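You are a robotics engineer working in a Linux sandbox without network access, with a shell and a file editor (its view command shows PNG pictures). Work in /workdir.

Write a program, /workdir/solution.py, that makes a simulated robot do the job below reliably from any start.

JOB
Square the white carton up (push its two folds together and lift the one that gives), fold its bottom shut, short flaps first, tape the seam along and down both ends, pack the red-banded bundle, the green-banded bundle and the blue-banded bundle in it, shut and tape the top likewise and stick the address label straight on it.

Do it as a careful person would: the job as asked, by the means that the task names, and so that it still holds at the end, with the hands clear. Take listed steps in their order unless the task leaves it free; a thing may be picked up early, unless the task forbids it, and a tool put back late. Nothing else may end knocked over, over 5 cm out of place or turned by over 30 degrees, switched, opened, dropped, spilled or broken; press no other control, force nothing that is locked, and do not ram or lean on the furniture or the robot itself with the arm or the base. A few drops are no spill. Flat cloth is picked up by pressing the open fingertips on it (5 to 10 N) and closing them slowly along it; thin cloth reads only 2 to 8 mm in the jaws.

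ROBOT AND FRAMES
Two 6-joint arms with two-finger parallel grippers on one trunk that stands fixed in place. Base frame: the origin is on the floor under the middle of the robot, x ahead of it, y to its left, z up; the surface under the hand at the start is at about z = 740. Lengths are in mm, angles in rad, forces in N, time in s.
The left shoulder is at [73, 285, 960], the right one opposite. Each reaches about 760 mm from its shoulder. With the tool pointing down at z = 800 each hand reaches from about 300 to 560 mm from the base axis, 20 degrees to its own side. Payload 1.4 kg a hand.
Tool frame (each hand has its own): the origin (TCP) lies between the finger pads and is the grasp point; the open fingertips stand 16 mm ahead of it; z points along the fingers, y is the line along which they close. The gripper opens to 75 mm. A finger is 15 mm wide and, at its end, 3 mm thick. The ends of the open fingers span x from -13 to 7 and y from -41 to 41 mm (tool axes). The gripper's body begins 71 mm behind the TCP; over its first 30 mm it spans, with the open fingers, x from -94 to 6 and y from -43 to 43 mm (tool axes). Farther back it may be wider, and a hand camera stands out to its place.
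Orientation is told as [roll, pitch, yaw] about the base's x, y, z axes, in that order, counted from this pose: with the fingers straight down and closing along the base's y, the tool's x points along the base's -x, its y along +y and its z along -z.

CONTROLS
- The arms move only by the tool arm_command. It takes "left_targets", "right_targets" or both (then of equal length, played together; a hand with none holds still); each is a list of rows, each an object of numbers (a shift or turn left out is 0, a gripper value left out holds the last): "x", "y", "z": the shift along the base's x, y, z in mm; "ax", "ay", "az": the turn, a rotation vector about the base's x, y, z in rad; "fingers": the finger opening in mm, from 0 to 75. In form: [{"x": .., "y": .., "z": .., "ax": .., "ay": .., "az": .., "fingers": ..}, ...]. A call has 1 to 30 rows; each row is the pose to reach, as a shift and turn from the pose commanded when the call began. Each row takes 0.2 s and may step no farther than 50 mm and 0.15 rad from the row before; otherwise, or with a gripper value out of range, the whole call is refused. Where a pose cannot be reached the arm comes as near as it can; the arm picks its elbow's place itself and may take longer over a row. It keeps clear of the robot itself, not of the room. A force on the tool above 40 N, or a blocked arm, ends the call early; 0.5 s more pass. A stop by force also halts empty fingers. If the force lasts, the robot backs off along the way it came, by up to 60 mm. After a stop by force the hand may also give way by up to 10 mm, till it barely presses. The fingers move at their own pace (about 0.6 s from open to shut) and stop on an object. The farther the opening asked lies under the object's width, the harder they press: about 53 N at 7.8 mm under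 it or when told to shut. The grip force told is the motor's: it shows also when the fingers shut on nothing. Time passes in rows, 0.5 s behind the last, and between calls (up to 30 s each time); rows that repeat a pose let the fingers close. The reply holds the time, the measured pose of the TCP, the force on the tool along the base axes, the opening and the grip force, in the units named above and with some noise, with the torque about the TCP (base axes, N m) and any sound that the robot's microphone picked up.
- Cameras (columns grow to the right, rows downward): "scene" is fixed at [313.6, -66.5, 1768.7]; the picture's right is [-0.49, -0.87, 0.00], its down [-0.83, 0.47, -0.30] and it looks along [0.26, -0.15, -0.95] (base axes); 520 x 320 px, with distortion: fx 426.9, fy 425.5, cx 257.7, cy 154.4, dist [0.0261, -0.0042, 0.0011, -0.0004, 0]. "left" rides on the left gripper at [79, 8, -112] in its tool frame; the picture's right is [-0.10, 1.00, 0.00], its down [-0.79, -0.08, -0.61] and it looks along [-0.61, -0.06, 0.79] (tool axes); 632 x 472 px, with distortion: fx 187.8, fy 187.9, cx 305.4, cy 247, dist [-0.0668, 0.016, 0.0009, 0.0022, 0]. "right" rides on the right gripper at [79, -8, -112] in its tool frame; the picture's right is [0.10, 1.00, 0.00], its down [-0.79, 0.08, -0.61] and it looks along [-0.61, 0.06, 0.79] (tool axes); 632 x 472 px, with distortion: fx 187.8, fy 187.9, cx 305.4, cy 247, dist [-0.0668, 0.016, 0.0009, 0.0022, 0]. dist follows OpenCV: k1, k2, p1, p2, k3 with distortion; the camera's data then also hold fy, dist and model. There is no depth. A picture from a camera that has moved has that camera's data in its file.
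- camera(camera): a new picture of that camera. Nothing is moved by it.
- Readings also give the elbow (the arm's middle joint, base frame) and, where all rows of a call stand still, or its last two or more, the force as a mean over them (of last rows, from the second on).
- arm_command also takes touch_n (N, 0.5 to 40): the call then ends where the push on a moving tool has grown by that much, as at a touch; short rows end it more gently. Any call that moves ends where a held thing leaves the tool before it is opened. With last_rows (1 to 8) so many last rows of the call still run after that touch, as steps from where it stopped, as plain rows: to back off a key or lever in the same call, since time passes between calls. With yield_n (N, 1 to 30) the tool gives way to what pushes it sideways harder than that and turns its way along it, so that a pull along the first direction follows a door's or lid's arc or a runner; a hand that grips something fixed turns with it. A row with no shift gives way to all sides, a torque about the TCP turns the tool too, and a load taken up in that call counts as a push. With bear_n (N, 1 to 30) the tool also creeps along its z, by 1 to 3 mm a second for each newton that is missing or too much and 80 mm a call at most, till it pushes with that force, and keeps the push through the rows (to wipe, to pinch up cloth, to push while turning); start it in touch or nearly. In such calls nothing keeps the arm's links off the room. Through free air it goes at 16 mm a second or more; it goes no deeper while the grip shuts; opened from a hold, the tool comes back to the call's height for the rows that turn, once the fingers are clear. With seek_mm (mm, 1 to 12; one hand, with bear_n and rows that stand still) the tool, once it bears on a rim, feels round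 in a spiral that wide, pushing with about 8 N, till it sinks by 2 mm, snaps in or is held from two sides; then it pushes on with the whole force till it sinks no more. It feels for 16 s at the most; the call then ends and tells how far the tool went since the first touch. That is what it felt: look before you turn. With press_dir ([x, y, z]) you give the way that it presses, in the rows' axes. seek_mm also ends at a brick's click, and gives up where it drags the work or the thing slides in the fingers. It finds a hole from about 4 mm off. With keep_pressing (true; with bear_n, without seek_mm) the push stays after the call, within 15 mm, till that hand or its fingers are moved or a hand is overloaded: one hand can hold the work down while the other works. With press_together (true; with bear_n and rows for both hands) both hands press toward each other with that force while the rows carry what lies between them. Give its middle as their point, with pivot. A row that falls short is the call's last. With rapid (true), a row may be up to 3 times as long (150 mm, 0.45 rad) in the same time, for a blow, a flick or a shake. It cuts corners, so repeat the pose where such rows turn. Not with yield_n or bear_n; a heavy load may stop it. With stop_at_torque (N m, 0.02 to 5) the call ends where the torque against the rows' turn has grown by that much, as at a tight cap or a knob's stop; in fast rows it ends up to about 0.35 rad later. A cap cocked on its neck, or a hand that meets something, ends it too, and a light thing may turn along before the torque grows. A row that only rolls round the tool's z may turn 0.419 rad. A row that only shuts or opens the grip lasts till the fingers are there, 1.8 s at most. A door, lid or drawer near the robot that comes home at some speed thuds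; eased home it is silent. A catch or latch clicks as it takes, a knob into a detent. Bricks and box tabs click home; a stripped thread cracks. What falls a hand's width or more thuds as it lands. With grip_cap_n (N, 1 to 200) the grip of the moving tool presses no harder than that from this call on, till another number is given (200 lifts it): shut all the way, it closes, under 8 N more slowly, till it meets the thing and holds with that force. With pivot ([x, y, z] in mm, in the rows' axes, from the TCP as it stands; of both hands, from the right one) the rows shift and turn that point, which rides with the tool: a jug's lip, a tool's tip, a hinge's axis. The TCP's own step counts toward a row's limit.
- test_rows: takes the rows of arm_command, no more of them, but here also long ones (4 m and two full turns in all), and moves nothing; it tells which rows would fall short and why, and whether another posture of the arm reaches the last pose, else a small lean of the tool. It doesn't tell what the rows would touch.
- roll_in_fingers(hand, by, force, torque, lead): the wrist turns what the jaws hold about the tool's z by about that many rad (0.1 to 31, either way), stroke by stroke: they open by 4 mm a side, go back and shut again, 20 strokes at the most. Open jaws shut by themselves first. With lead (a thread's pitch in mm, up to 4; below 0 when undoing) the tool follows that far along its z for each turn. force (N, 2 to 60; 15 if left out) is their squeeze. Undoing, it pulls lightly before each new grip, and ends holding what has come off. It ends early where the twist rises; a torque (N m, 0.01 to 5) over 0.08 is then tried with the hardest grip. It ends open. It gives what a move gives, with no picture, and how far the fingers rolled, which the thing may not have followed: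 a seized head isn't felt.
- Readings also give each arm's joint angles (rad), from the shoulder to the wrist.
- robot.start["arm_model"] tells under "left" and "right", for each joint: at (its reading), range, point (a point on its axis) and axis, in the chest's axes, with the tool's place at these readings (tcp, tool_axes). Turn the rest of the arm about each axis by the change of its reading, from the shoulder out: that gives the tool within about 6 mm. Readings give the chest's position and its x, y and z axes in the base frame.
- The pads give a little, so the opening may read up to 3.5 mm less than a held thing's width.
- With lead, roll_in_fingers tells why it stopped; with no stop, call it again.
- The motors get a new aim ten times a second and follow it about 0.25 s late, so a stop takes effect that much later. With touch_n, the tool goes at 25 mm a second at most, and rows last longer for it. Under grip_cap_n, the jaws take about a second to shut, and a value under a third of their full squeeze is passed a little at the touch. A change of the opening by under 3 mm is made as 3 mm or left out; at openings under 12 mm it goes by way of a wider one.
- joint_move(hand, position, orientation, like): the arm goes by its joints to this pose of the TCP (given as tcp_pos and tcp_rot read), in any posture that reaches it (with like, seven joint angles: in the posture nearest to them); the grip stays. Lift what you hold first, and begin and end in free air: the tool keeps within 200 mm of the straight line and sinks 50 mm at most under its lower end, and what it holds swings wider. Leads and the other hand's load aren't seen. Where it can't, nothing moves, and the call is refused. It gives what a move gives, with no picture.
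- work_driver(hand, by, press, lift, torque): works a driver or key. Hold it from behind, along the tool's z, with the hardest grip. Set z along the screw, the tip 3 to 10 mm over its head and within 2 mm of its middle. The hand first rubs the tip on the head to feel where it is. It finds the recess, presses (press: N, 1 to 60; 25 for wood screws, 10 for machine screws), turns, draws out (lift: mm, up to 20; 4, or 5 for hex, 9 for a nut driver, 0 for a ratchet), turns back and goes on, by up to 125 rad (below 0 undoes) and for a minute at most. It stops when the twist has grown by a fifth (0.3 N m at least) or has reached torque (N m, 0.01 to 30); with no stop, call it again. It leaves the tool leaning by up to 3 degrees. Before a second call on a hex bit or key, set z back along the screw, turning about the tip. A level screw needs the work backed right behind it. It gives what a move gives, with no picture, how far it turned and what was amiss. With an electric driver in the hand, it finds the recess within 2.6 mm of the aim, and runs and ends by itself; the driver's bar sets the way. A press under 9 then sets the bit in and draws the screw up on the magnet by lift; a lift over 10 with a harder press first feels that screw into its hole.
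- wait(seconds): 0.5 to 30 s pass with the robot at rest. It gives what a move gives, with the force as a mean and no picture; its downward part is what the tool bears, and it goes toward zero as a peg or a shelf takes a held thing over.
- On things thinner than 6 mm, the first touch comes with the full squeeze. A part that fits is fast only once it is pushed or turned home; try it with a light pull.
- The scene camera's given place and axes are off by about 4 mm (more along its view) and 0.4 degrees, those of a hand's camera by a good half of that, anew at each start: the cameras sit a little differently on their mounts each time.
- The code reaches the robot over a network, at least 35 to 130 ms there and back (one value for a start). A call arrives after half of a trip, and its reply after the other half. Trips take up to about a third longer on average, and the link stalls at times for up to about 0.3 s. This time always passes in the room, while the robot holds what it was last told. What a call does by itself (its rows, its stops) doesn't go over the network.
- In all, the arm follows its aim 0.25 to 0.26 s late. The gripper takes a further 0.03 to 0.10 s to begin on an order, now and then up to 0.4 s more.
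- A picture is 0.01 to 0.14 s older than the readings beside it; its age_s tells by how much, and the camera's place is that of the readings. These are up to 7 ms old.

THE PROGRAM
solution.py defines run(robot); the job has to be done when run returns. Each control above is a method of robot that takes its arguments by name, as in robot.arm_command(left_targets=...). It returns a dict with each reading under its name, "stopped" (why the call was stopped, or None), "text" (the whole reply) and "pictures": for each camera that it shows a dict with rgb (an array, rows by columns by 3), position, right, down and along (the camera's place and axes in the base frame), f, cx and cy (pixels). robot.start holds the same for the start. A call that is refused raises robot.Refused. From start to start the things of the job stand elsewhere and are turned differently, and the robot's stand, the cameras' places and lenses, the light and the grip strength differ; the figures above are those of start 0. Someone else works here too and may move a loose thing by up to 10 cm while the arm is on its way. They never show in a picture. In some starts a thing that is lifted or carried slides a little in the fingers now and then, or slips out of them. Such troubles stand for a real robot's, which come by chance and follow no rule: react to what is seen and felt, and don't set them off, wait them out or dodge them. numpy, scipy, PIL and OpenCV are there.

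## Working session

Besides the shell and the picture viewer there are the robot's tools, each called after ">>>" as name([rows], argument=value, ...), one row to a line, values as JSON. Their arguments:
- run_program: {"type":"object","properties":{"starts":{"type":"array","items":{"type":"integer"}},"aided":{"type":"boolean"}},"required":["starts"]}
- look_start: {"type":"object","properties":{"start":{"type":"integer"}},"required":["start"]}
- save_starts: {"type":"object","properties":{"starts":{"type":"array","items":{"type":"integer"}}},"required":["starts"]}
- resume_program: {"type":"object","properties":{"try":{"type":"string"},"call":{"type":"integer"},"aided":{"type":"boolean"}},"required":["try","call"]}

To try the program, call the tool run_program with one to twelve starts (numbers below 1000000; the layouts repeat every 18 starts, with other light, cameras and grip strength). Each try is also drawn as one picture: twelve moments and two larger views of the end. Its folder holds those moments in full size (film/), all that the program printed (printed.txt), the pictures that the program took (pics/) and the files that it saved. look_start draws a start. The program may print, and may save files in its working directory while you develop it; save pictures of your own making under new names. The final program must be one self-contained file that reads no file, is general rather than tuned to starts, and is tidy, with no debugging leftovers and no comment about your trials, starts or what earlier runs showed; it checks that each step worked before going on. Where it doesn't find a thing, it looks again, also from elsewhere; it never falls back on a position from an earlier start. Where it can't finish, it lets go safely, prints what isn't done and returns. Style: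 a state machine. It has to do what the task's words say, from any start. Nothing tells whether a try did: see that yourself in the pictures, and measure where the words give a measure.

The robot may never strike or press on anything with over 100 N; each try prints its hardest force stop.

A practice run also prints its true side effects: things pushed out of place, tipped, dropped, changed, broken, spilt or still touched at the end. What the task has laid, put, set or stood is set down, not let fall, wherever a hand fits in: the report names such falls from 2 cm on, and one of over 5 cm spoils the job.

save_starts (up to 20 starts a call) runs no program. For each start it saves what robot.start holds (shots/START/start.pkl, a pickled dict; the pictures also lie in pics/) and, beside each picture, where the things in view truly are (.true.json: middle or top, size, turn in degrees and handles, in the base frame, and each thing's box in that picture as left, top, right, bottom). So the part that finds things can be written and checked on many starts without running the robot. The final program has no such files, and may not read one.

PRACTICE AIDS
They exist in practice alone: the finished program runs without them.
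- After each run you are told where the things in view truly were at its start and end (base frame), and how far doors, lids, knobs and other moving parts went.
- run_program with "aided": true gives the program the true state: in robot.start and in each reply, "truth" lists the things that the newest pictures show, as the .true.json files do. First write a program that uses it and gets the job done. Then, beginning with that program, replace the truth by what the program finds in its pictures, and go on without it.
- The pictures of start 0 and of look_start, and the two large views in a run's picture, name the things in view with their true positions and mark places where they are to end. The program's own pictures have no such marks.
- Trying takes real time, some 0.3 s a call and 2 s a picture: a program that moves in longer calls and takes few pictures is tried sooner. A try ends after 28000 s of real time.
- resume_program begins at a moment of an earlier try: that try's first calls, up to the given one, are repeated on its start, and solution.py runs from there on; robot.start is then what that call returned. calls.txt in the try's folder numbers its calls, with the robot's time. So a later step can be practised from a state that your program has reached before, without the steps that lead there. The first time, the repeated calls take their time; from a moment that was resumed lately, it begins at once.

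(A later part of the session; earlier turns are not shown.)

View /workdir/v/scenes0.png

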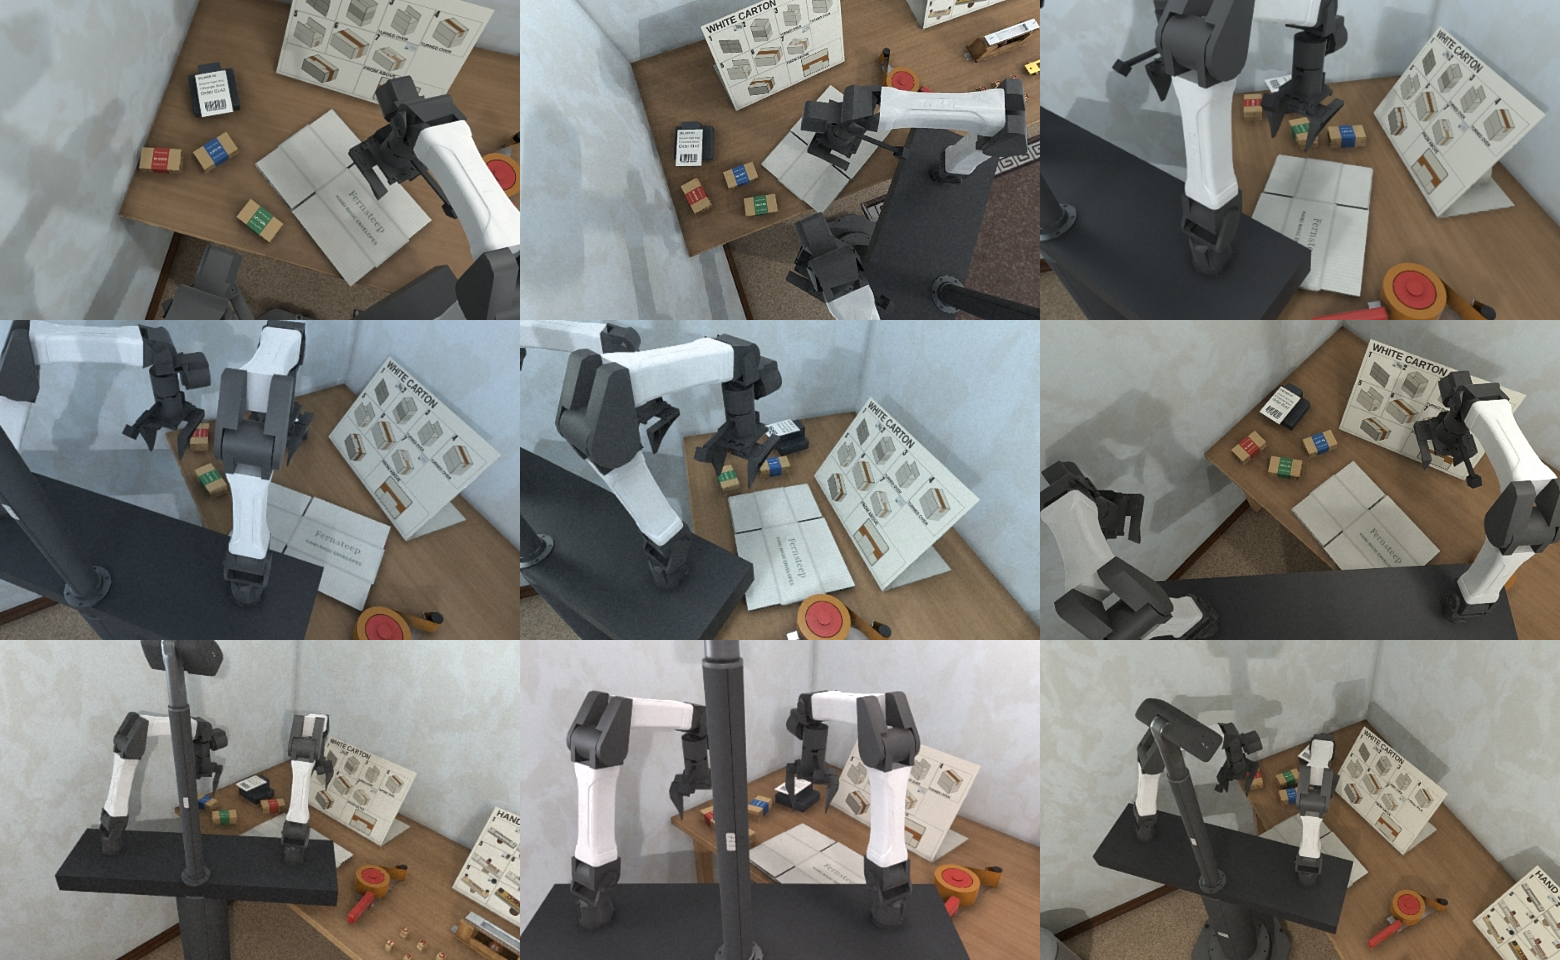

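View /workdir/v/scenes1.png

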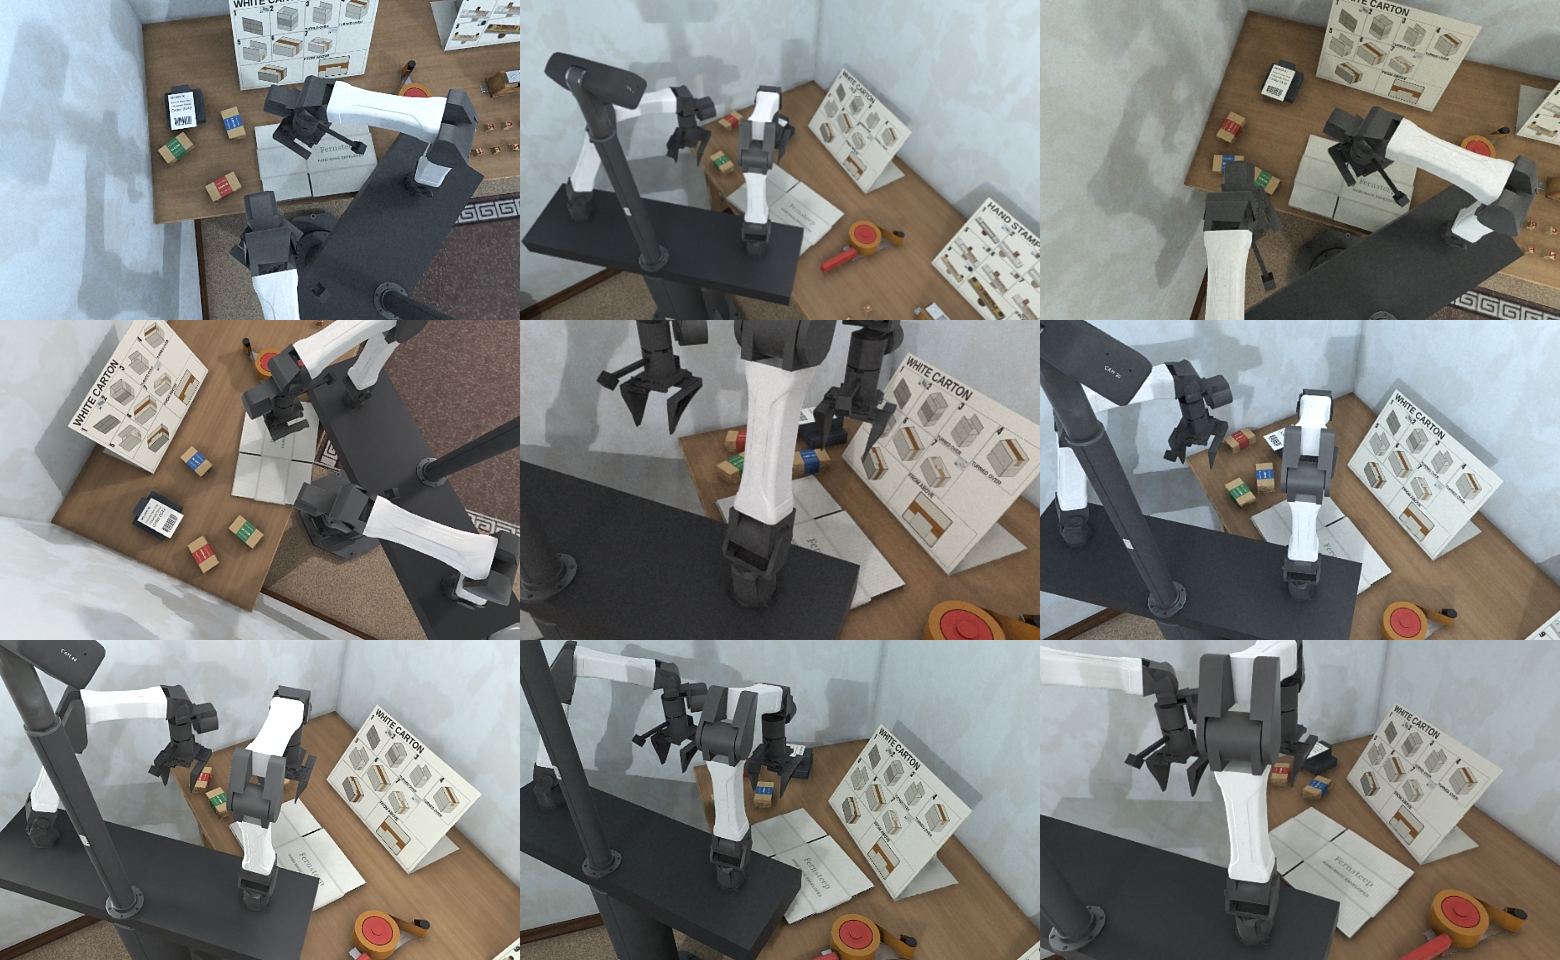

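```bash
cd /workdir && python3 -c "
import pickle,json,numpy as np
for s in range(18):
    T={}
    for c in ['scene','right','left']:
        for t in json.load(open(f'shots/{s}/pics/000_{c}.true.json'))['things']: T[t['name']]=t
    st=pickle.load(open(f'shots/{s}/start.pkl','rb'))
    print('==',s,st['left_tcp_pos'],st['right_tcp_pos'],st['chest position'], 'scene',st['pictures']['scene']['position'],st['pictures']['scene']['f'], st['pictures']['right']['f'],st['pictures']['right']['rgb'].shape)
    for n,t in T.items():
        if 'flap' in n: continue
        print('   ',n,{k:v for k,v in t.items() if k not in('name','box','tilt','moves','shut_open')})
"
```

```text
== 0 [273.5, 17.4, 956.1] [347.7, -399.8, 954.5] [-0.0, 0.0, 959.9] scene [ 313.6  -66.5 1768.7] 426.9 187.8 (472, 632, 3)
    red-banded bundle {'centre': [694.0, -12.0, 757.0], 'size': [98.0, 55.0, 34.0], 'yaw': -123.0, 'foot_top_z': [740.0, 774.0]}
    white carton inside {'top': [479.0, -303.0, 818.0], 'size': [208.0, 138.0], 'yaw': -173.0}
    green-banded bundle {'centre': [444.0, -148.0, 757.0], 'size': [98.0, 55.0, 34.0], 'yaw': -157.0, 'foot_top_z': [740.0, 774.0]}
    blue-banded bundle {'centre': [647.0, -138.0, 757.0], 'size': [98.0, 55.0, 34.0], 'yaw': 94.0, 'foot_top_z': [740.0, 774.0]}
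    address label {'centre': [766.0, -201.0, 815.0], 'size': [76.0, 114.0, 0.0], 'yaw': -109.0, 'foot_top_z': [814.0, 816.0]}
    white carton back wall {'centre': [336.0, -367.0, 751.0], 'axis': [-0.13, 0.99, 0.0], 'pivot': [227.0, -380.0, 749.0], 'now': 178.0}
    white carton left wall {'centre': [520.0, -343.0, 748.0], 'axis': [-0.13, 0.99, 0.0], 'pivot': [445.0, -353.0, 749.0], 'now': 2.0}
    red tape gun {'centre': [223.0, -677.0, 769.0], 'size': [307.0, 125.0, 58.0], 'yaw': -36.0, 'foot_top_z': [740.0, 798.0], 'handles': [[137.0, -636.0, 769.0]]}
    carton leaflet {'centre': [677.0, -596.0, 873.0], 'size': [420.0, 193.0, 265.0], 'yaw': -139.0, 'foot_top_z': [740.0, 1005.0]}
== 1 [266.7, 64.2, 985.0] [333.3, -211.1, 979.0] [0.1, 0.0, 960.0] scene [ 411.9   53.4 1746.9] 317.9 187.8 (472, 632, 3)
    red-banded bundle {'centre': [689.0, 39.0, 757.0], 'size': [98.0, 55.0, 34.0], 'yaw': 144.0, 'foot_top_z': [740.0, 774.0]}
    white carton inside {'top': [359.0, -190.0, 818.0], 'size': [208.0, 138.0], 'yaw': -107.0}
    green-banded bundle {'centre': [497.0, -15.0, 757.0], 'size': [98.0, 55.0, 34.0], 'yaw': 33.0, 'foot_top_z': [740.0, 774.0]}
    blue-banded bundle {'centre': [592.0, -75.0, 757.0], 'size': [98.0, 55.0, 34.0], 'yaw': -135.0, 'foot_top_z': [740.0, 774.0]}
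    address label {'centre': [763.0, -82.0, 815.0], 'size': [76.0, 114.0, 0.0], 'yaw': -155.0, 'foot_top_z': [814.0, 816.0]}
    white carton left wall {'centre': [412.0, -169.0, 748.0], 'axis': [-0.96, 0.29, 0.0], 'pivot': [391.0, -241.0, 749.0], 'now': 2.0}
    white carton back wall {'centre': [359.0, -346.0, 751.0], 'axis': [-0.96, 0.29, 0.0], 'pivot': [328.0, -452.0, 749.0], 'now': 178.0}
    red tape gun {'centre': [199.0, -571.0, 769.0], 'size': [307.0, 125.0, 58.0], 'yaw': -15.0, 'foot_top_z': [740.0, 798.0], 'handles': [[104.0, -564.0, 769.0]]}
    carton leaflet {'centre': [647.0, -493.0, 873.0], 'size': [420.0, 193.0, 265.0], 'yaw': -129.0, 'foot_top_z': [740.0, 1005.0]}
== 2 [273.6, -5.7, 956.1] [303.2, -298.4, 955.3] [0.1, -0.0, 960.0] scene [-190.6 -633.3 1426.7] 391.3 187.8 (472, 632, 3)
    red-banded bundle {'centre': [573.0, 25.0, 757.0], 'size': [98.0, 55.0, 34.0], 'yaw': 38.0, 'foot_top_z': [740.0, 774.0]}
    white carton inside {'top': [370.0, -274.0, 818.0], 'size': [208.0, 138.0], 'yaw': -159.0}
    green-banded bundle {'centre': [546.0, -172.0, 757.0], 'size': [98.0, 55.0, 34.0], 'yaw': -129.0, 'foot_top_z': [740.0, 774.0]}
    blue-banded bundle {'centre': [599.0, -282.0, 757.0], 'size': [98.0, 55.0, 34.0], 'yaw': 128.0, 'foot_top_z': [740.0, 774.0]}
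    address label {'centre': [667.0, -33.0, 815.0], 'size': [76.0, 114.0, 0.0], 'yaw': -127.0, 'foot_top_z': [814.0, 816.0]}
    white carton back wall {'centre': [245.0, -368.0, 751.0], 'axis': [-0.35, 0.94, 0.0], 'pivot': [142.0, -407.0, 749.0], 'now': 178.0}
    white carton left wall {'centre': [418.0, -303.0, 748.0], 'axis': [-0.35, 0.94, 0.0], 'pivot': [348.0, -330.0, 749.0], 'now': 2.0}
    red tape gun {'centre': [200.0, -585.0, 769.0], 'size': [307.0, 125.0, 58.0], 'yaw': -48.0, 'foot_top_z': [740.0, 798.0], 'handles': [[124.0, -528.0, 769.0]]}
== 3 [272.4, -16.1, 956.6] [296.0, -262.0, 1006.4] [0.1, -0.1, 960.0] scene [-246.2 -432.5 1576.7] 379.4 187.8 (472, 632, 3)
    white carton {'centre': [305.0, -297.0, 742.0], 'size': [220.0, 101.0, 4.0], 'yaw': -97.0, 'foot_top_z': [740.0, 743.0]}
    red-banded bundle {'centre': [530.0, 49.0, 757.0], 'size': [98.0, 55.0, 34.0], 'yaw': 23.0, 'foot_top_z': [740.0, 774.0]}
    white carton inside {'top': [260.0, -292.0, 818.0], 'size': [208.0, 138.0], 'yaw': -97.0}
    green-banded bundle {'centre': [372.0, -62.0, 757.0], 'size': [98.0, 55.0, 34.0], 'yaw': -128.0, 'foot_top_z': [740.0, 774.0]}
    blue-banded bundle {'centre': [519.0, -120.0, 757.0], 'size': [98.0, 55.0, 34.0], 'yaw': -28.0, 'foot_top_z': [740.0, 774.0]}
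    address label {'centre': [632.0, -172.0, 815.0], 'size': [76.0, 114.0, 0.0], 'yaw': -129.0, 'foot_top_z': [814.0, 816.0]}
    white carton left wall {'centre': [309.0, -262.0, 748.0], 'axis': [-0.99, 0.12, 0.0], 'pivot': [300.0, -337.0, 749.0], 'now': 2.0}
    white carton back wall {'centre': [287.0, -446.0, 751.0], 'axis': [-0.99, 0.12, 0.0], 'pivot': [273.0, -555.0, 749.0], 'now': 178.0}
    label feeder {'centre': [652.0, -188.0, 777.0], 'size': [120.0, 118.0, 75.0], 'yaw': -129.0, 'foot_top_z': [740.0, 815.0]}
    carton leaflet {'centre': [597.0, -544.0, 873.0], 'size': [420.0, 193.0, 265.0], 'yaw': -139.0, 'foot_top_z': [740.0, 1005.0]}
== 4 [270.9, -30.2, 956.5] [246.3, -340.5, 1002.5] [-0.2, -0.0, 960.0] scene [-159.1 -676.7 1466.5] 334.9 187.8 (472, 632, 3)
    red-banded bundle {'centre': [577.0, -37.0, 757.0], 'size': [98.0, 55.0, 34.0], 'yaw': -176.0, 'foot_top_z': [740.0, 774.0]}
    white carton inside {'top': [356.0, -330.0, 818.0], 'size': [208.0, 138.0], 'yaw': -137.0}
    green-banded bundle {'centre': [432.0, -158.0, 757.0], 'size': [98.0, 55.0, 34.0], 'yaw': -129.0, 'foot_top_z': [740.0, 774.0]}
    blue-banded bundle {'centre': [559.0, -253.0, 757.0], 'size': [98.0, 55.0, 34.0], 'yaw': -47.0, 'foot_top_z': [740.0, 774.0]}
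    address label {'centre': [689.0, -204.0, 815.0], 'size': [76.0, 114.0, 0.0], 'yaw': -125.0, 'foot_top_z': [814.0, 816.0]}
    white carton back wall {'centre': [278.0, -465.0, 751.0], 'axis': [-0.69, 0.73, 0.0], 'pivot': [198.0, -541.0, 749.0], 'now': 178.0}
    white carton left wall {'centre': [412.0, -338.0, 748.0], 'axis': [-0.69, 0.73, 0.0], 'pivot': [358.0, -390.0, 749.0], 'now': 2.0}
    red tape gun {'centre': [126.0, -586.0, 769.0], 'size': [307.0, 125.0, 58.0], 'yaw': -42.0, 'foot_top_z': [740.0, 798.0], 'handles': [[45.0, -536.0, 769.0]]}
== 5 [252.8, 473.2, 951.6] [397.8, -300.0, 950.9] [-0.1, -0.1, 960.0] scene [  78.2   75.4 1793.7] 359.7 187.8 (472, 632, 3)
    white carton {'centre': [345.0, -82.0, 742.0], 'size': [220.0, 101.0, 4.0], 'yaw': -144.0, 'foot_top_z': [740.0, 743.0]}
    red-banded bundle {'centre': [563.0, 204.0, 757.0], 'size': [98.0, 55.0, 34.0], 'yaw': -50.0, 'foot_top_z': [740.0, 774.0]}
    white carton inside {'top': [319.0, -46.0, 818.0], 'size': [208.0, 138.0], 'yaw': -144.0}
    green-banded bundle {'centre': [488.0, 94.0, 757.0], 'size': [98.0, 55.0, 34.0], 'yaw': 78.0, 'foot_top_z': [740.0, 774.0]}
    blue-banded bundle {'centre': [564.0, -19.0, 757.0], 'size': [98.0, 55.0, 34.0], 'yaw': 108.0, 'foot_top_z': [740.0, 774.0]}
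    address label {'centre': [679.0, 99.0, 815.0], 'size': [76.0, 114.0, 0.0], 'yaw': -129.0, 'foot_top_z': [814.0, 816.0]}
    carton leaflet {'centre': [606.0, -317.0, 873.0], 'size': [420.0, 193.0, 265.0], 'yaw': -119.0, 'foot_top_z': [740.0, 1005.0]}
    white carton back wall {'centre': [223.0, -170.0, 751.0], 'axis': [-0.59, 0.81, 0.0], 'pivot': [134.0, -235.0, 749.0], 'now': 178.0}
    white carton left wall {'centre': [373.0, -62.0, 748.0], 'axis': [-0.59, 0.81, 0.0], 'pivot': [312.0, -106.0, 749.0], 'now': 2.0}
    red tape gun {'centre': [110.0, -450.0, 769.0], 'size': [307.0, 125.0, 58.0], 'yaw': -22.0, 'foot_top_z': [740.0, 798.0], 'handles': [[17.0, -431.0, 769.0]]}
== 6 [269.5, 32.3, 956.7] [349.0, -368.9, 954.6] [-0.2, -0.1, 960.0] scene [-1047.5  -273.3  1801.3] 441.9 187.8 (472, 632, 3)
    red-banded bundle {'centre': [506.0, -210.0, 757.0], 'size': [98.0, 55.0, 34.0], 'yaw': -76.0, 'foot_top_z': [740.0, 774.0]}
    white carton inside {'top': [280.0, -216.0, 818.0], 'size': [208.0, 138.0], 'yaw': -135.0}
    green-banded bundle {'centre': [407.0, -18.0, 757.0], 'size': [98.0, 55.0, 34.0], 'yaw': 102.0, 'foot_top_z': [740.0, 774.0]}
    blue-banded bundle {'centre': [508.0, 81.0, 757.0], 'size': [98.0, 55.0, 34.0], 'yaw': -119.0, 'foot_top_z': [740.0, 774.0]}
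    address label {'centre': [590.0, -110.0, 815.0], 'size': [76.0, 114.0, 0.0], 'yaw': -135.0, 'foot_top_z': [814.0, 816.0]}
    white carton back wall {'centre': [205.0, -354.0, 751.0], 'axis': [-0.71, 0.71, 0.0], 'pivot': [127.0, -431.0, 749.0], 'now': 178.0}
    white carton left wall {'centre': [336.0, -223.0, 748.0], 'axis': [-0.71, 0.71, 0.0], 'pivot': [283.0, -276.0, 749.0], 'now': 2.0}
    carton leaflet {'centre': [505.0, -547.0, 873.0], 'size': [420.0, 193.0, 265.0], 'yaw': -135.0, 'foot_top_z': [740.0, 1005.0]}
    red tape gun {'centre': [30.0, -548.0, 769.0], 'size': [307.0, 125.0, 58.0], 'yaw': -35.0, 'foot_top_z': [740.0, 798.0], 'handles': [[-56.0, -509.0, 769.0]]}
    label feeder {'centre': [609.0, -128.0, 777.0], 'size': [120.0, 118.0, 75.0], 'yaw': -135.0, 'foot_top_z': [740.0, 815.0]}
== 7 [307.7, 126.3, 954.8] [297.7, -151.4, 983.9] [-0.1, -0.1, 960.1] scene [-615.5  -68.6 1535.2] 441.9 187.8 (472, 632, 3)
    red-banded bundle {'centre': [593.0, 129.0, 757.0], 'size': [98.0, 55.0, 34.0], 'yaw': -144.0, 'foot_top_z': [740.0, 774.0]}
    white carton inside {'top': [389.0, -101.0, 818.0], 'size': [208.0, 138.0], 'yaw': -139.0}
    green-banded bundle {'centre': [503.0, 47.0, 757.0], 'size': [98.0, 55.0, 34.0], 'yaw': -130.0, 'foot_top_z': [740.0, 774.0]}
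    blue-banded bundle {'centre': [661.0, -11.0, 757.0], 'size': [98.0, 55.0, 34.0], 'yaw': 154.0, 'foot_top_z': [740.0, 774.0]}
    address label {'centre': [709.0, -129.0, 815.0], 'size': [76.0, 114.0, 0.0], 'yaw': -126.0, 'foot_top_z': [814.0, 816.0]}
    white carton back wall {'centre': [306.0, -234.0, 751.0], 'axis': [-0.66, 0.75, 0.0], 'pivot': [224.0, -307.0, 749.0], 'now': 178.0}
    white carton left wall {'centre': [445.0, -111.0, 748.0], 'axis': [-0.66, 0.75, 0.0], 'pivot': [389.0, -161.0, 749.0], 'now': 2.0}
    red tape gun {'centre': [227.0, -513.0, 769.0], 'size': [307.0, 125.0, 58.0], 'yaw': -44.0, 'foot_top_z': [740.0, 798.0], 'handles': [[148.0, -460.0, 769.0]]}
== 8 [267.9, 36.1, 955.9] [304.1, -251.4, 955.2] [-0.0, -0.0, 959.9] scene [-612.2 -461.8 2196.2] 441.9 187.8 (472, 632, 3)
    white carton {'centre': [256.0, -212.0, 742.0], 'size': [220.0, 101.0, 4.0], 'yaw': -128.0, 'foot_top_z': [740.0, 743.0]}
    red-banded bundle {'centre': [496.0, 60.0, 757.0], 'size': [98.0, 55.0, 34.0], 'yaw': -149.0, 'foot_top_z': [740.0, 774.0]}
    white carton inside {'top': [221.0, -184.0, 818.0], 'size': [208.0, 138.0], 'yaw': -128.0}
    green-banded bundle {'centre': [533.0, -80.0, 757.0], 'size': [98.0, 55.0, 34.0], 'yaw': 131.0, 'foot_top_z': [740.0, 774.0]}
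    blue-banded bundle {'centre': [448.0, -121.0, 757.0], 'size': [98.0, 55.0, 34.0], 'yaw': -61.0, 'foot_top_z': [740.0, 774.0]}
    address label {'centre': [660.0, -149.0, 815.0], 'size': [76.0, 114.0, 0.0], 'yaw': -109.0, 'foot_top_z': [814.0, 816.0]}
    white carton left wall {'centre': [278.0, -184.0, 748.0], 'axis': [-0.78, 0.62, 0.0], 'pivot': [231.0, -243.0, 749.0], 'now': 2.0}
    white carton back wall {'centre': [163.0, -329.0, 751.0], 'axis': [-0.78, 0.62, 0.0], 'pivot': [94.0, -415.0, 749.0], 'now': 178.0}
    carton leaflet {'centre': [509.0, -487.0, 873.0], 'size': [420.0, 193.0, 265.0], 'yaw': -126.0, 'foot_top_z': [740.0, 1005.0]}
    label feeder {'centre': [684.0, -158.0, 777.0], 'size': [120.0, 118.0, 75.0], 'yaw': -109.0, 'foot_top_z': [740.0, 815.0]}
== 9 [261.1, 78.3, 1011.9] [345.9, -191.0, 954.3] [0.2, 0.1, 960.0] scene [ 331.2   69.1 1782.2] 332.2 187.8 (472, 632, 3)
    red-banded bundle {'centre': [495.0, 30.0, 757.0], 'size': [98.0, 55.0, 34.0], 'yaw': 66.0, 'foot_top_z': [740.0, 774.0]}
    white carton inside {'top': [345.0, -142.0, 818.0], 'size': [208.0, 138.0], 'yaw': -135.0}
    green-banded bundle {'centre': [691.0, 24.0, 757.0], 'size': [98.0, 55.0, 34.0], 'yaw': -104.0, 'foot_top_z': [740.0, 774.0]}
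    blue-banded bundle {'centre': [598.0, -149.0, 757.0], 'size': [98.0, 55.0, 34.0], 'yaw': -34.0, 'foot_top_z': [740.0, 774.0]}
    address label {'centre': [735.0, -76.0, 815.0], 'size': [76.0, 114.0, 0.0], 'yaw': -134.0, 'foot_top_z': [814.0, 816.0]}
    white carton left wall {'centre': [401.0, -149.0, 748.0], 'axis': [-0.71, 0.7, 0.0], 'pivot': [348.0, -202.0, 749.0], 'now': 2.0}
    white carton back wall {'centre': [271.0, -280.0, 751.0], 'axis': [-0.71, 0.7, 0.0], 'pivot': [193.0, -358.0, 749.0], 'now': 178.0}
    carton leaflet {'centre': [576.0, -476.0, 873.0], 'size': [420.0, 193.0, 265.0], 'yaw': -135.0, 'foot_top_z': [740.0, 1005.0]}
    red tape gun {'centre': [146.0, -551.0, 769.0], 'size': [307.0, 125.0, 58.0], 'yaw': -23.0, 'foot_top_z': [740.0, 798.0], 'handles': [[53.0, -530.0, 769.0]]}
== 10 [273.7, -10.0, 956.3] [325.5, -270.4, 978.9] [0.1, -0.1, 959.9] scene [-638.7 -518.2 2096.6] 441.9 187.8 (472, 632, 3)
    red-banded bundle {'centre': [695.0, -18.0, 757.0], 'size': [98.0, 55.0, 34.0], 'yaw': -32.0, 'foot_top_z': [740.0, 774.0]}
    white carton inside {'top': [312.0, -249.0, 818.0], 'size': [208.0, 138.0], 'yaw': -122.0}
    green-banded bundle {'centre': [455.0, -52.0, 757.0], 'size': [98.0, 55.0, 34.0], 'yaw': 50.0, 'foot_top_z': [740.0, 774.0]}
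    blue-banded bundle {'centre': [544.0, -158.0, 757.0], 'size': [98.0, 55.0, 34.0], 'yaw': -145.0, 'foot_top_z': [740.0, 774.0]}
    address label {'centre': [645.0, -217.0, 815.0], 'size': [76.0, 114.0, 0.0], 'yaw': -109.0, 'foot_top_z': [814.0, 816.0]}
    white carton left wall {'centre': [369.0, -243.0, 748.0], 'axis': [-0.85, 0.53, 0.0], 'pivot': [329.0, -307.0, 749.0], 'now': 2.0}
    white carton back wall {'centre': [271.0, -400.0, 751.0], 'axis': [-0.85, 0.53, 0.0], 'pivot': [212.0, -494.0, 749.0], 'now': 178.0}
    label feeder {'centre': [670.0, -226.0, 777.0], 'size': [120.0, 118.0, 75.0], 'yaw': -109.0, 'foot_top_z': [740.0, 815.0]}
    red tape gun {'centre': [193.0, -615.0, 769.0], 'size': [307.0, 125.0, 58.0], 'yaw': -49.0, 'foot_top_z': [740.0, 798.0], 'handles': [[118.0, -556.0, 769.0]]}
== 11 [298.4, 151.9, 1020.3] [301.5, -142.8, 981.4] [-0.1, 0.1, 959.9] scene [ 250.5   69.9 1769.7] 320.3 187.8 (472, 632, 3)
    red-banded bundle {'centre': [682.0, 93.0, 757.0], 'size': [98.0, 55.0, 34.0], 'yaw': -57.0, 'foot_top_z': [740.0, 774.0]}
    white carton inside {'top': [340.0, -78.0, 818.0], 'size': [208.0, 138.0], 'yaw': -137.0}
    green-banded bundle {'centre': [469.0, 85.0, 757.0], 'size': [98.0, 55.0, 34.0], 'yaw': 31.0, 'foot_top_z': [740.0, 774.0]}
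    blue-banded bundle {'centre': [573.0, 157.0, 757.0], 'size': [98.0, 55.0, 34.0], 'yaw': -122.0, 'foot_top_z': [740.0, 774.0]}
    address label {'centre': [725.0, -115.0, 815.0], 'size': [76.0, 114.0, 0.0], 'yaw': -141.0, 'foot_top_z': [814.0, 816.0]}
    white carton back wall {'centre': [261.0, -213.0, 751.0], 'axis': [-0.68, 0.73, 0.0], 'pivot': [181.0, -288.0, 749.0], 'now': 178.0}
    white carton left wall {'centre': [396.0, -87.0, 748.0], 'axis': [-0.68, 0.73, 0.0], 'pivot': [341.0, -138.0, 749.0], 'now': 2.0}
== 12 [273.1, 3.0, 956.4] [279.6, -278.4, 955.3] [0.1, 0.1, 959.9] scene [ 511.1   27.2 1761. ] 317.3 187.8 (472, 632, 3)
    red-banded bundle {'centre': [666.0, -38.0, 757.0], 'size': [98.0, 55.0, 34.0], 'yaw': -79.0, 'foot_top_z': [740.0, 774.0]}
    white carton inside {'top': [321.0, -184.0, 818.0], 'size': [208.0, 138.0], 'yaw': -121.0}
    green-banded bundle {'centre': [521.0, -51.0, 757.0], 'size': [98.0, 55.0, 34.0], 'yaw': 118.0, 'foot_top_z': [740.0, 774.0]}
    blue-banded bundle {'centre': [588.0, -323.0, 757.0], 'size': [98.0, 55.0, 34.0], 'yaw': 115.0, 'foot_top_z': [740.0, 774.0]}
    address label {'centre': [741.0, -181.0, 815.0], 'size': [76.0, 114.0, 0.0], 'yaw': -140.0, 'foot_top_z': [814.0, 816.0]}
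    white carton back wall {'centre': [282.0, -335.0, 751.0], 'axis': [-0.86, 0.52, 0.0], 'pivot': [225.0, -429.0, 749.0], 'now': 178.0}
    white carton left wall {'centre': [378.0, -177.0, 748.0], 'axis': [-0.86, 0.52, 0.0], 'pivot': [339.0, -241.0, 749.0], 'now': 2.0}
    red tape gun {'centre': [193.0, -541.0, 769.0], 'size': [307.0, 125.0, 58.0], 'yaw': -36.0, 'foot_top_z': [740.0, 798.0], 'handles': [[107.0, -500.0, 769.0]]}
== 13 [273.2, 14.4, 956.0] [328.3, -353.3, 954.9] [-0.1, -0.2, 960.1] scene [-276.8 -488.4 1361.8] 409.1 187.8 (472, 632, 3)
    red-banded bundle {'centre': [554.0, -24.0, 757.0], 'size': [98.0, 55.0, 34.0], 'yaw': 110.0, 'foot_top_z': [740.0, 774.0]}
    white carton inside {'top': [300.0, -204.0, 818.0], 'size': [208.0, 138.0], 'yaw': -134.0}
    green-banded bundle {'centre': [442.0, -66.0, 757.0], 'size': [98.0, 55.0, 34.0], 'yaw': -23.0, 'foot_top_z': [740.0, 774.0]}
    blue-banded bundle {'centre': [532.0, -218.0, 757.0], 'size': [98.0, 55.0, 34.0], 'yaw': 125.0, 'foot_top_z': [740.0, 774.0]}
    address label {'centre': [667.0, -176.0, 815.0], 'size': [76.0, 114.0, 0.0], 'yaw': -138.0, 'foot_top_z': [814.0, 816.0]}
    white carton back wall {'centre': [229.0, -342.0, 751.0], 'axis': [-0.72, 0.69, 0.0], 'pivot': [152.0, -422.0, 749.0], 'now': 178.0}
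    white carton right wall {'centre': [204.0, -368.0, 744.0], 'axis': [-0.72, 0.69, 0.0], 'pivot': [256.0, -314.0, 743.0], 'now': 2.0}
    white carton left wall {'centre': [357.0, -209.0, 748.0], 'axis': [-0.72, 0.69, 0.0], 'pivot': [305.0, -263.0, 749.0], 'now': 2.0}
    carton leaflet {'centre': [522.0, -499.0, 873.0], 'size': [420.0, 193.0, 265.0], 'yaw': -136.0, 'foot_top_z': [740.0, 1005.0]}
== 14 [271.0, 38.0, 997.2] [300.7, -255.4, 955.1] [0.0, -0.0, 960.0] scene [-417.6 -400.5 1851.1] 441.9 187.8 (472, 632, 3)
    red-banded bundle {'centre': [593.0, 50.0, 757.0], 'size': [98.0, 55.0, 34.0], 'yaw': -37.0, 'foot_top_z': [740.0, 774.0]}
    white carton inside {'top': [280.0, -216.0, 818.0], 'size': [208.0, 138.0], 'yaw': -135.0}
    green-banded bundle {'centre': [368.0, -28.0, 757.0], 'size': [98.0, 55.0, 34.0], 'yaw': -131.0, 'foot_top_z': [740.0, 774.0]}
    blue-banded bundle {'centre': [453.0, -84.0, 757.0], 'size': [98.0, 55.0, 34.0], 'yaw': 21.0, 'foot_top_z': [740.0, 774.0]}
    address label {'centre': [590.0, -110.0, 815.0], 'size': [76.0, 114.0, 0.0], 'yaw': -135.0, 'foot_top_z': [814.0, 816.0]}
    white carton left wall {'centre': [336.0, -223.0, 748.0], 'axis': [-0.71, 0.71, 0.0], 'pivot': [283.0, -276.0, 749.0], 'now': 2.0}
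    white carton back wall {'centre': [205.0, -354.0, 751.0], 'axis': [-0.71, 0.71, 0.0], 'pivot': [127.0, -431.0, 749.0], 'now': 178.0}
    carton leaflet {'centre': [505.0, -547.0, 873.0], 'size': [420.0, 193.0, 265.0], 'yaw': -135.0, 'foot_top_z': [740.0, 1005.0]}
    label feeder {'centre': [609.0, -128.0, 777.0], 'size': [120.0, 118.0, 75.0], 'yaw': -135.0, 'foot_top_z': [740.0, 815.0]}
    red tape gun {'centre': [30.0, -548.0, 769.0], 'size': [307.0, 125.0, 58.0], 'yaw': -35.0, 'foot_top_z': [740.0, 798.0], 'handles': [[-56.0, -509.0, 769.0]]}
== 15 [271.6, -16.9, 956.0] [255.9, -298.8, 1030.6] [0.1, 0.0, 960.1] scene [-456.1 -470.6 1830.2] 441.9 187.8 (472, 632, 3)
    red-banded bundle {'centre': [480.0, 35.0, 757.0], 'size': [98.0, 55.0, 34.0], 'yaw': 9.0, 'foot_top_z': [740.0, 774.0]}
    white carton inside {'top': [315.0, -251.0, 818.0], 'size': [208.0, 138.0], 'yaw': -135.0}
    green-banded bundle {'centre': [403.0, -64.0, 757.0], 'size': [98.0, 55.0, 34.0], 'yaw': -131.0, 'foot_top_z': [740.0, 774.0]}
    blue-banded bundle {'centre': [527.0, -207.0, 757.0], 'size': [98.0, 55.0, 34.0], 'yaw': 146.0, 'foot_top_z': [740.0, 774.0]}
    address label {'centre': [626.0, -145.0, 815.0], 'size': [76.0, 114.0, 0.0], 'yaw': -135.0, 'foot_top_z': [814.0, 816.0]}
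    white carton back wall {'centre': [240.0, -389.0, 751.0], 'axis': [-0.71, 0.71, 0.0], 'pivot': [163.0, -467.0, 749.0], 'now': 178.0}
    white carton left wall {'centre': [371.0, -258.0, 748.0], 'axis': [-0.71, 0.71, 0.0], 'pivot': [318.0, -311.0, 749.0], 'now': 2.0}
    white carton right wall {'centre': [216.0, -414.0, 744.0], 'axis': [-0.71, 0.71, 0.0], 'pivot': [269.0, -361.0, 743.0], 'now': 2.0}
    red tape gun {'centre': [66.0, -583.0, 769.0], 'size': [307.0, 125.0, 58.0], 'yaw': -35.0, 'foot_top_z': [740.0, 798.0], 'handles': [[-21.0, -544.0, 769.0]]}
    label feeder {'centre': [644.0, -163.0, 777.0], 'size': [120.0, 118.0, 75.0], 'yaw': -135.0, 'foot_top_z': [740.0, 815.0]}
== 16 [272.0, 28.1, 955.5] [291.1, -266.8, 955.1] [0.1, -0.0, 960.1] scene [-486.8 -717.1 1648.4] 441.9 187.8 (472, 632, 3)
    white carton {'centre': [331.0, -301.0, 742.0], 'size': [220.0, 101.0, 4.0], 'yaw': -124.0, 'foot_top_z': [740.0, 743.0]}
    red-banded bundle {'centre': [580.0, -15.0, 757.0], 'size': [98.0, 55.0, 34.0], 'yaw': 122.0, 'foot_top_z': [740.0, 774.0]}
    white carton inside {'top': [294.0, -276.0, 818.0], 'size': [208.0, 138.0], 'yaw': -124.0}
    green-banded bundle {'centre': [369.0, -58.0, 757.0], 'size': [98.0, 55.0, 34.0], 'yaw': -133.0, 'foot_top_z': [740.0, 774.0]}
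    blue-banded bundle {'centre': [483.0, -145.0, 757.0], 'size': [98.0, 55.0, 34.0], 'yaw': -157.0, 'foot_top_z': [740.0, 774.0]}
    address label {'centre': [680.0, -128.0, 815.0], 'size': [76.0, 114.0, 0.0], 'yaw': -164.0, 'foot_top_z': [814.0, 816.0]}
    white carton left wall {'centre': [350.0, -272.0, 748.0], 'axis': [-0.83, 0.56, 0.0], 'pivot': [308.0, -334.0, 749.0], 'now': 2.0}
    white carton back wall {'centre': [247.0, -425.0, 751.0], 'axis': [-0.83, 0.56, 0.0], 'pivot': [185.0, -516.0, 749.0], 'now': 178.0}
    white carton right wall {'centre': [227.0, -454.0, 744.0], 'axis': [-0.83, 0.56, 0.0], 'pivot': [269.0, -392.0, 743.0], 'now': 2.0}
== 17 [273.6, -6.8, 955.9] [307.8, -246.1, 1018.6] [-0.0, 0.0, 960.0] scene [-218.8 -482.1 1418.3] 330.5 187.8 (472, 632, 3)
    red-banded bundle {'centre': [671.0, -99.0, 757.0], 'size': [98.0, 55.0, 34.0], 'yaw': 14.0, 'foot_top_z': [740.0, 774.0]}
    white carton inside {'top': [348.0, -271.0, 818.0], 'size': [208.0, 138.0], 'yaw': -117.0}
    green-banded bundle {'centre': [536.0, -51.0, 757.0], 'size': [98.0, 55.0, 34.0], 'yaw': 14.0, 'foot_top_z': [740.0, 774.0]}
    blue-banded bundle {'centre': [632.0, -246.0, 757.0], 'size': [98.0, 55.0, 34.0], 'yaw': -13.0, 'foot_top_z': [740.0, 774.0]}
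    address label {'centre': [773.0, -175.0, 815.0], 'size': [76.0, 114.0, 0.0], 'yaw': -120.0, 'foot_top_z': [814.0, 816.0]}
    white carton left wall {'centre': [404.0, -260.0, 748.0], 'axis': [-0.89, 0.46, 0.0], 'pivot': [370.0, -327.0, 749.0], 'now': 2.0}
    white carton back wall {'centre': [319.0, -425.0, 751.0], 'axis': [-0.89, 0.46, 0.0], 'pivot': [269.0, -522.0, 749.0], 'now': 178.0}
```

>>> look_start(start=1)

```text
t: 0.0
left_tcp_pos: [266.7, 64.2, 985.0]
left_tcp_rot: [0.004, -0.004, 0.0]
left_contact_force: [-0.1, 0.5, 0.3]
left_moment: [0.02, 0.03, 0.0]
left_opening: 74.9
left_grasp_force: 0.0
left_joint angles: [0.756, 0.276, 0.0, 1.489, 1.377, 1.576, 0.757]
left_elbow: [127.2, 237.0, 1214.1]
right_tcp_pos: [333.3, -211.1, 979.0]
right_tcp_rot: [0.004, 0.004, -0.002]
right_contact_force: [-0.3, -0.4, 0.1]
right_moment: [-0.01, -0.04, 0.03]
right_opening: 74.9
right_grasp_force: 0.2
right_joint angles: [0.271, 0.222, 0.0, 1.585, 1.339, 1.567, 0.272]
right_elbow: [135.0, -279.0, 1218.1]
chest position: [0.1, 0.0, 960.0]
chest axes: [[1.0, -0.0002, 0.0], [0.0002, 1.0, 0.0], [0.0, 0.0, 1.0]]
pictures: runs/002_start1/pics/000_scene.png, runs/002_start1/pics/000_right.png, runs/002_start1/pics/000_left.png
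```

```bash
cd /workdir && cat > kin0.py <<'E'
import numpy as np, pickle
from scipy.spatial.transform import Rotation as Rot
for s in [0,1,5]:
    st=pickle.load(open(f'shots/{s}/start.pkl','rb'))
    for h in ['left','right']:
        m=st['arm_model'][h]
        P=[np.array(p) for p in m['point']]; A=[np.array(a) for a in m['axis']]
        tcp=np.array(m['tcp']); ax=np.array(m['tool_axes']).T
        # undo to zero
        idx=[0,1,3,4,5,6]
        for i in idx[::-1]:
            R=Rot.from_rotvec(-A[i]/np.linalg.norm(A[i])*m['at'][i]).as_matrix()
            for j in idx:
                if j>i: P[j]=P[i]+R@(P[j]-P[i]); A[j]=R@A[j]
            tcp=P[i]+R@(tcp-P[i]); ax=R@ax
        print(s,h)
        for i in idx: print('  ',i,P[i].round(1),A[i].round(3))
        print('  ',tcp.round(1),ax.round(3).tolist())
E
python3 kin0.py; ls runs/002_start1 runs
```

```text
0 left
   0 [ 60.  300.  -40.9] [ 0.  0. -1.]
   1 [ 80. 300.  -0.] [-0.  1.  0.]
   3 [ 80.  300.  264.1] [-0.  1. -0.]
   4 [ 20.  299.9 509. ] [-0.  1. -0.]
   5 [-19.4 300.  583.1] [-1. -0. -0.]
   6 [ 20.  264.8 583.1] [-0.  1. -0.]
   [ 64.  133.8 583.1] [[1.0, -0.0, 0.0], [0.0, 0.0, -1.0], [0.0, 1.0, 0.0]]
0 right
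   0 [  60.  -300.   -40.9] [0. 0. 1.]
   1 [  80. -300.   -0.] [-0.  1.  0.]
   3 [  80. -300.  264.] [-0.  1.  0.]
   4 [  20. -300.  509.] [-0.  1.  0.]
   5 [ -19.6 -300.   583.1] [ 1.  0. -0.]
   6 [  19.9 -264.8  583.1] [-0.  1. -0.]
   [  63.9 -133.7  583.1] [[1.0, -0.0, -0.0], [0.0, 0.0, 1.0], [-0.0, -1.0, -0.0]]
1 left
   0 [ 60.  300.  -40.9] [ 0.  0. -1.]
   1 [ 79.9 300.   -0. ] [-0.  1.  0.]
   3 [ 80.  300.  264.1] [-0.  1.  0.]
   4 [ 20.  299.9 509. ] [-0.  1.  0.]
   5 [-19.6 300.  583. ] [-1. -0. -0.]
   6 [ 20.  264.7 583.1] [0. 1. 0.]
   [ 64.  133.6 583.1] [[1.0, -0.0, -0.0], [-0.0, -0.0, -1.0], [0.0, 1.0, -0.0]]
1 right
   0 [  60.  -300.   -40.9] [0. 0. 1.]
   1 [  80. -300.    0.] [0. 1. 0.]
   3 [  80. -300.  264.] [ 0.  1. -0.]
   4 [  20.1 -300.   509. ] [ 0.  1. -0.]
   5 [ -19.4 -300.   582.9] [ 1. -0.  0.]
   6 [  20.1 -264.6  583. ] [0. 1. 0.]
   [  64.1 -133.7  583. ] [[1.0, -0.0, 0.0], [-0.0, 0.0, 1.0], [-0.0, -1.0, 0.0]]
5 left
   0 [ 60.  300.  -40.9] [ 0.  0. -1.]
   1 [ 80.  299.9  -0. ] [0. 1. 0.]
   3 [ 80. 300. 264.] [ 0.  1. -0.]
   4 [ 20.  300.  508.9] [0. 1. 0.]
   5 [-19.6 300.  582.9] [-1.  0. -0.]
   6 [ 19.9 264.7 582.9] [-0.  1.  0.]
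   [ 63.9 133.7 582.9] [[1.0, -0.0, 0.0], [0.0, -0.0, -1.0], [0.0, 1.0, -0.0]]
5 right
   0 [  60.  -300.   -40.9] [0. 0. 1.]
   1 [  80. -300.    0.] [-0.  1.  0.]
   3 [  80. -300.  264.] [-0.  1. -0.]
   4 [  20.1 -299.9  509.1] [-0.  1. -0.]
   5 [ -19.4 -300.   583. ] [ 1.  0. -0.]
   6 [  20.1 -264.6  583. ] [0. 1. 0.]
   [  64.1 -133.6  583.1] [[1.0, -0.0, 0.0], [0.0, 0.0, 1.0], [-0.0, -1.0, 0.0]]
runs:
002_start1

runs/002_start1:
pics
```

```bash
cd /workdir && python3 -c "
from PIL import Image
W=Image.new('RGB',(632*2,472*2))
for i,s in enumerate([1,6,9,5]):
    W.paste(Image.open(f'shots/{s}/pics/000_right.png'),((i%2)*632,(i//2)*472))
W.save('v/a.png')
"
```

```text
(no output)
```

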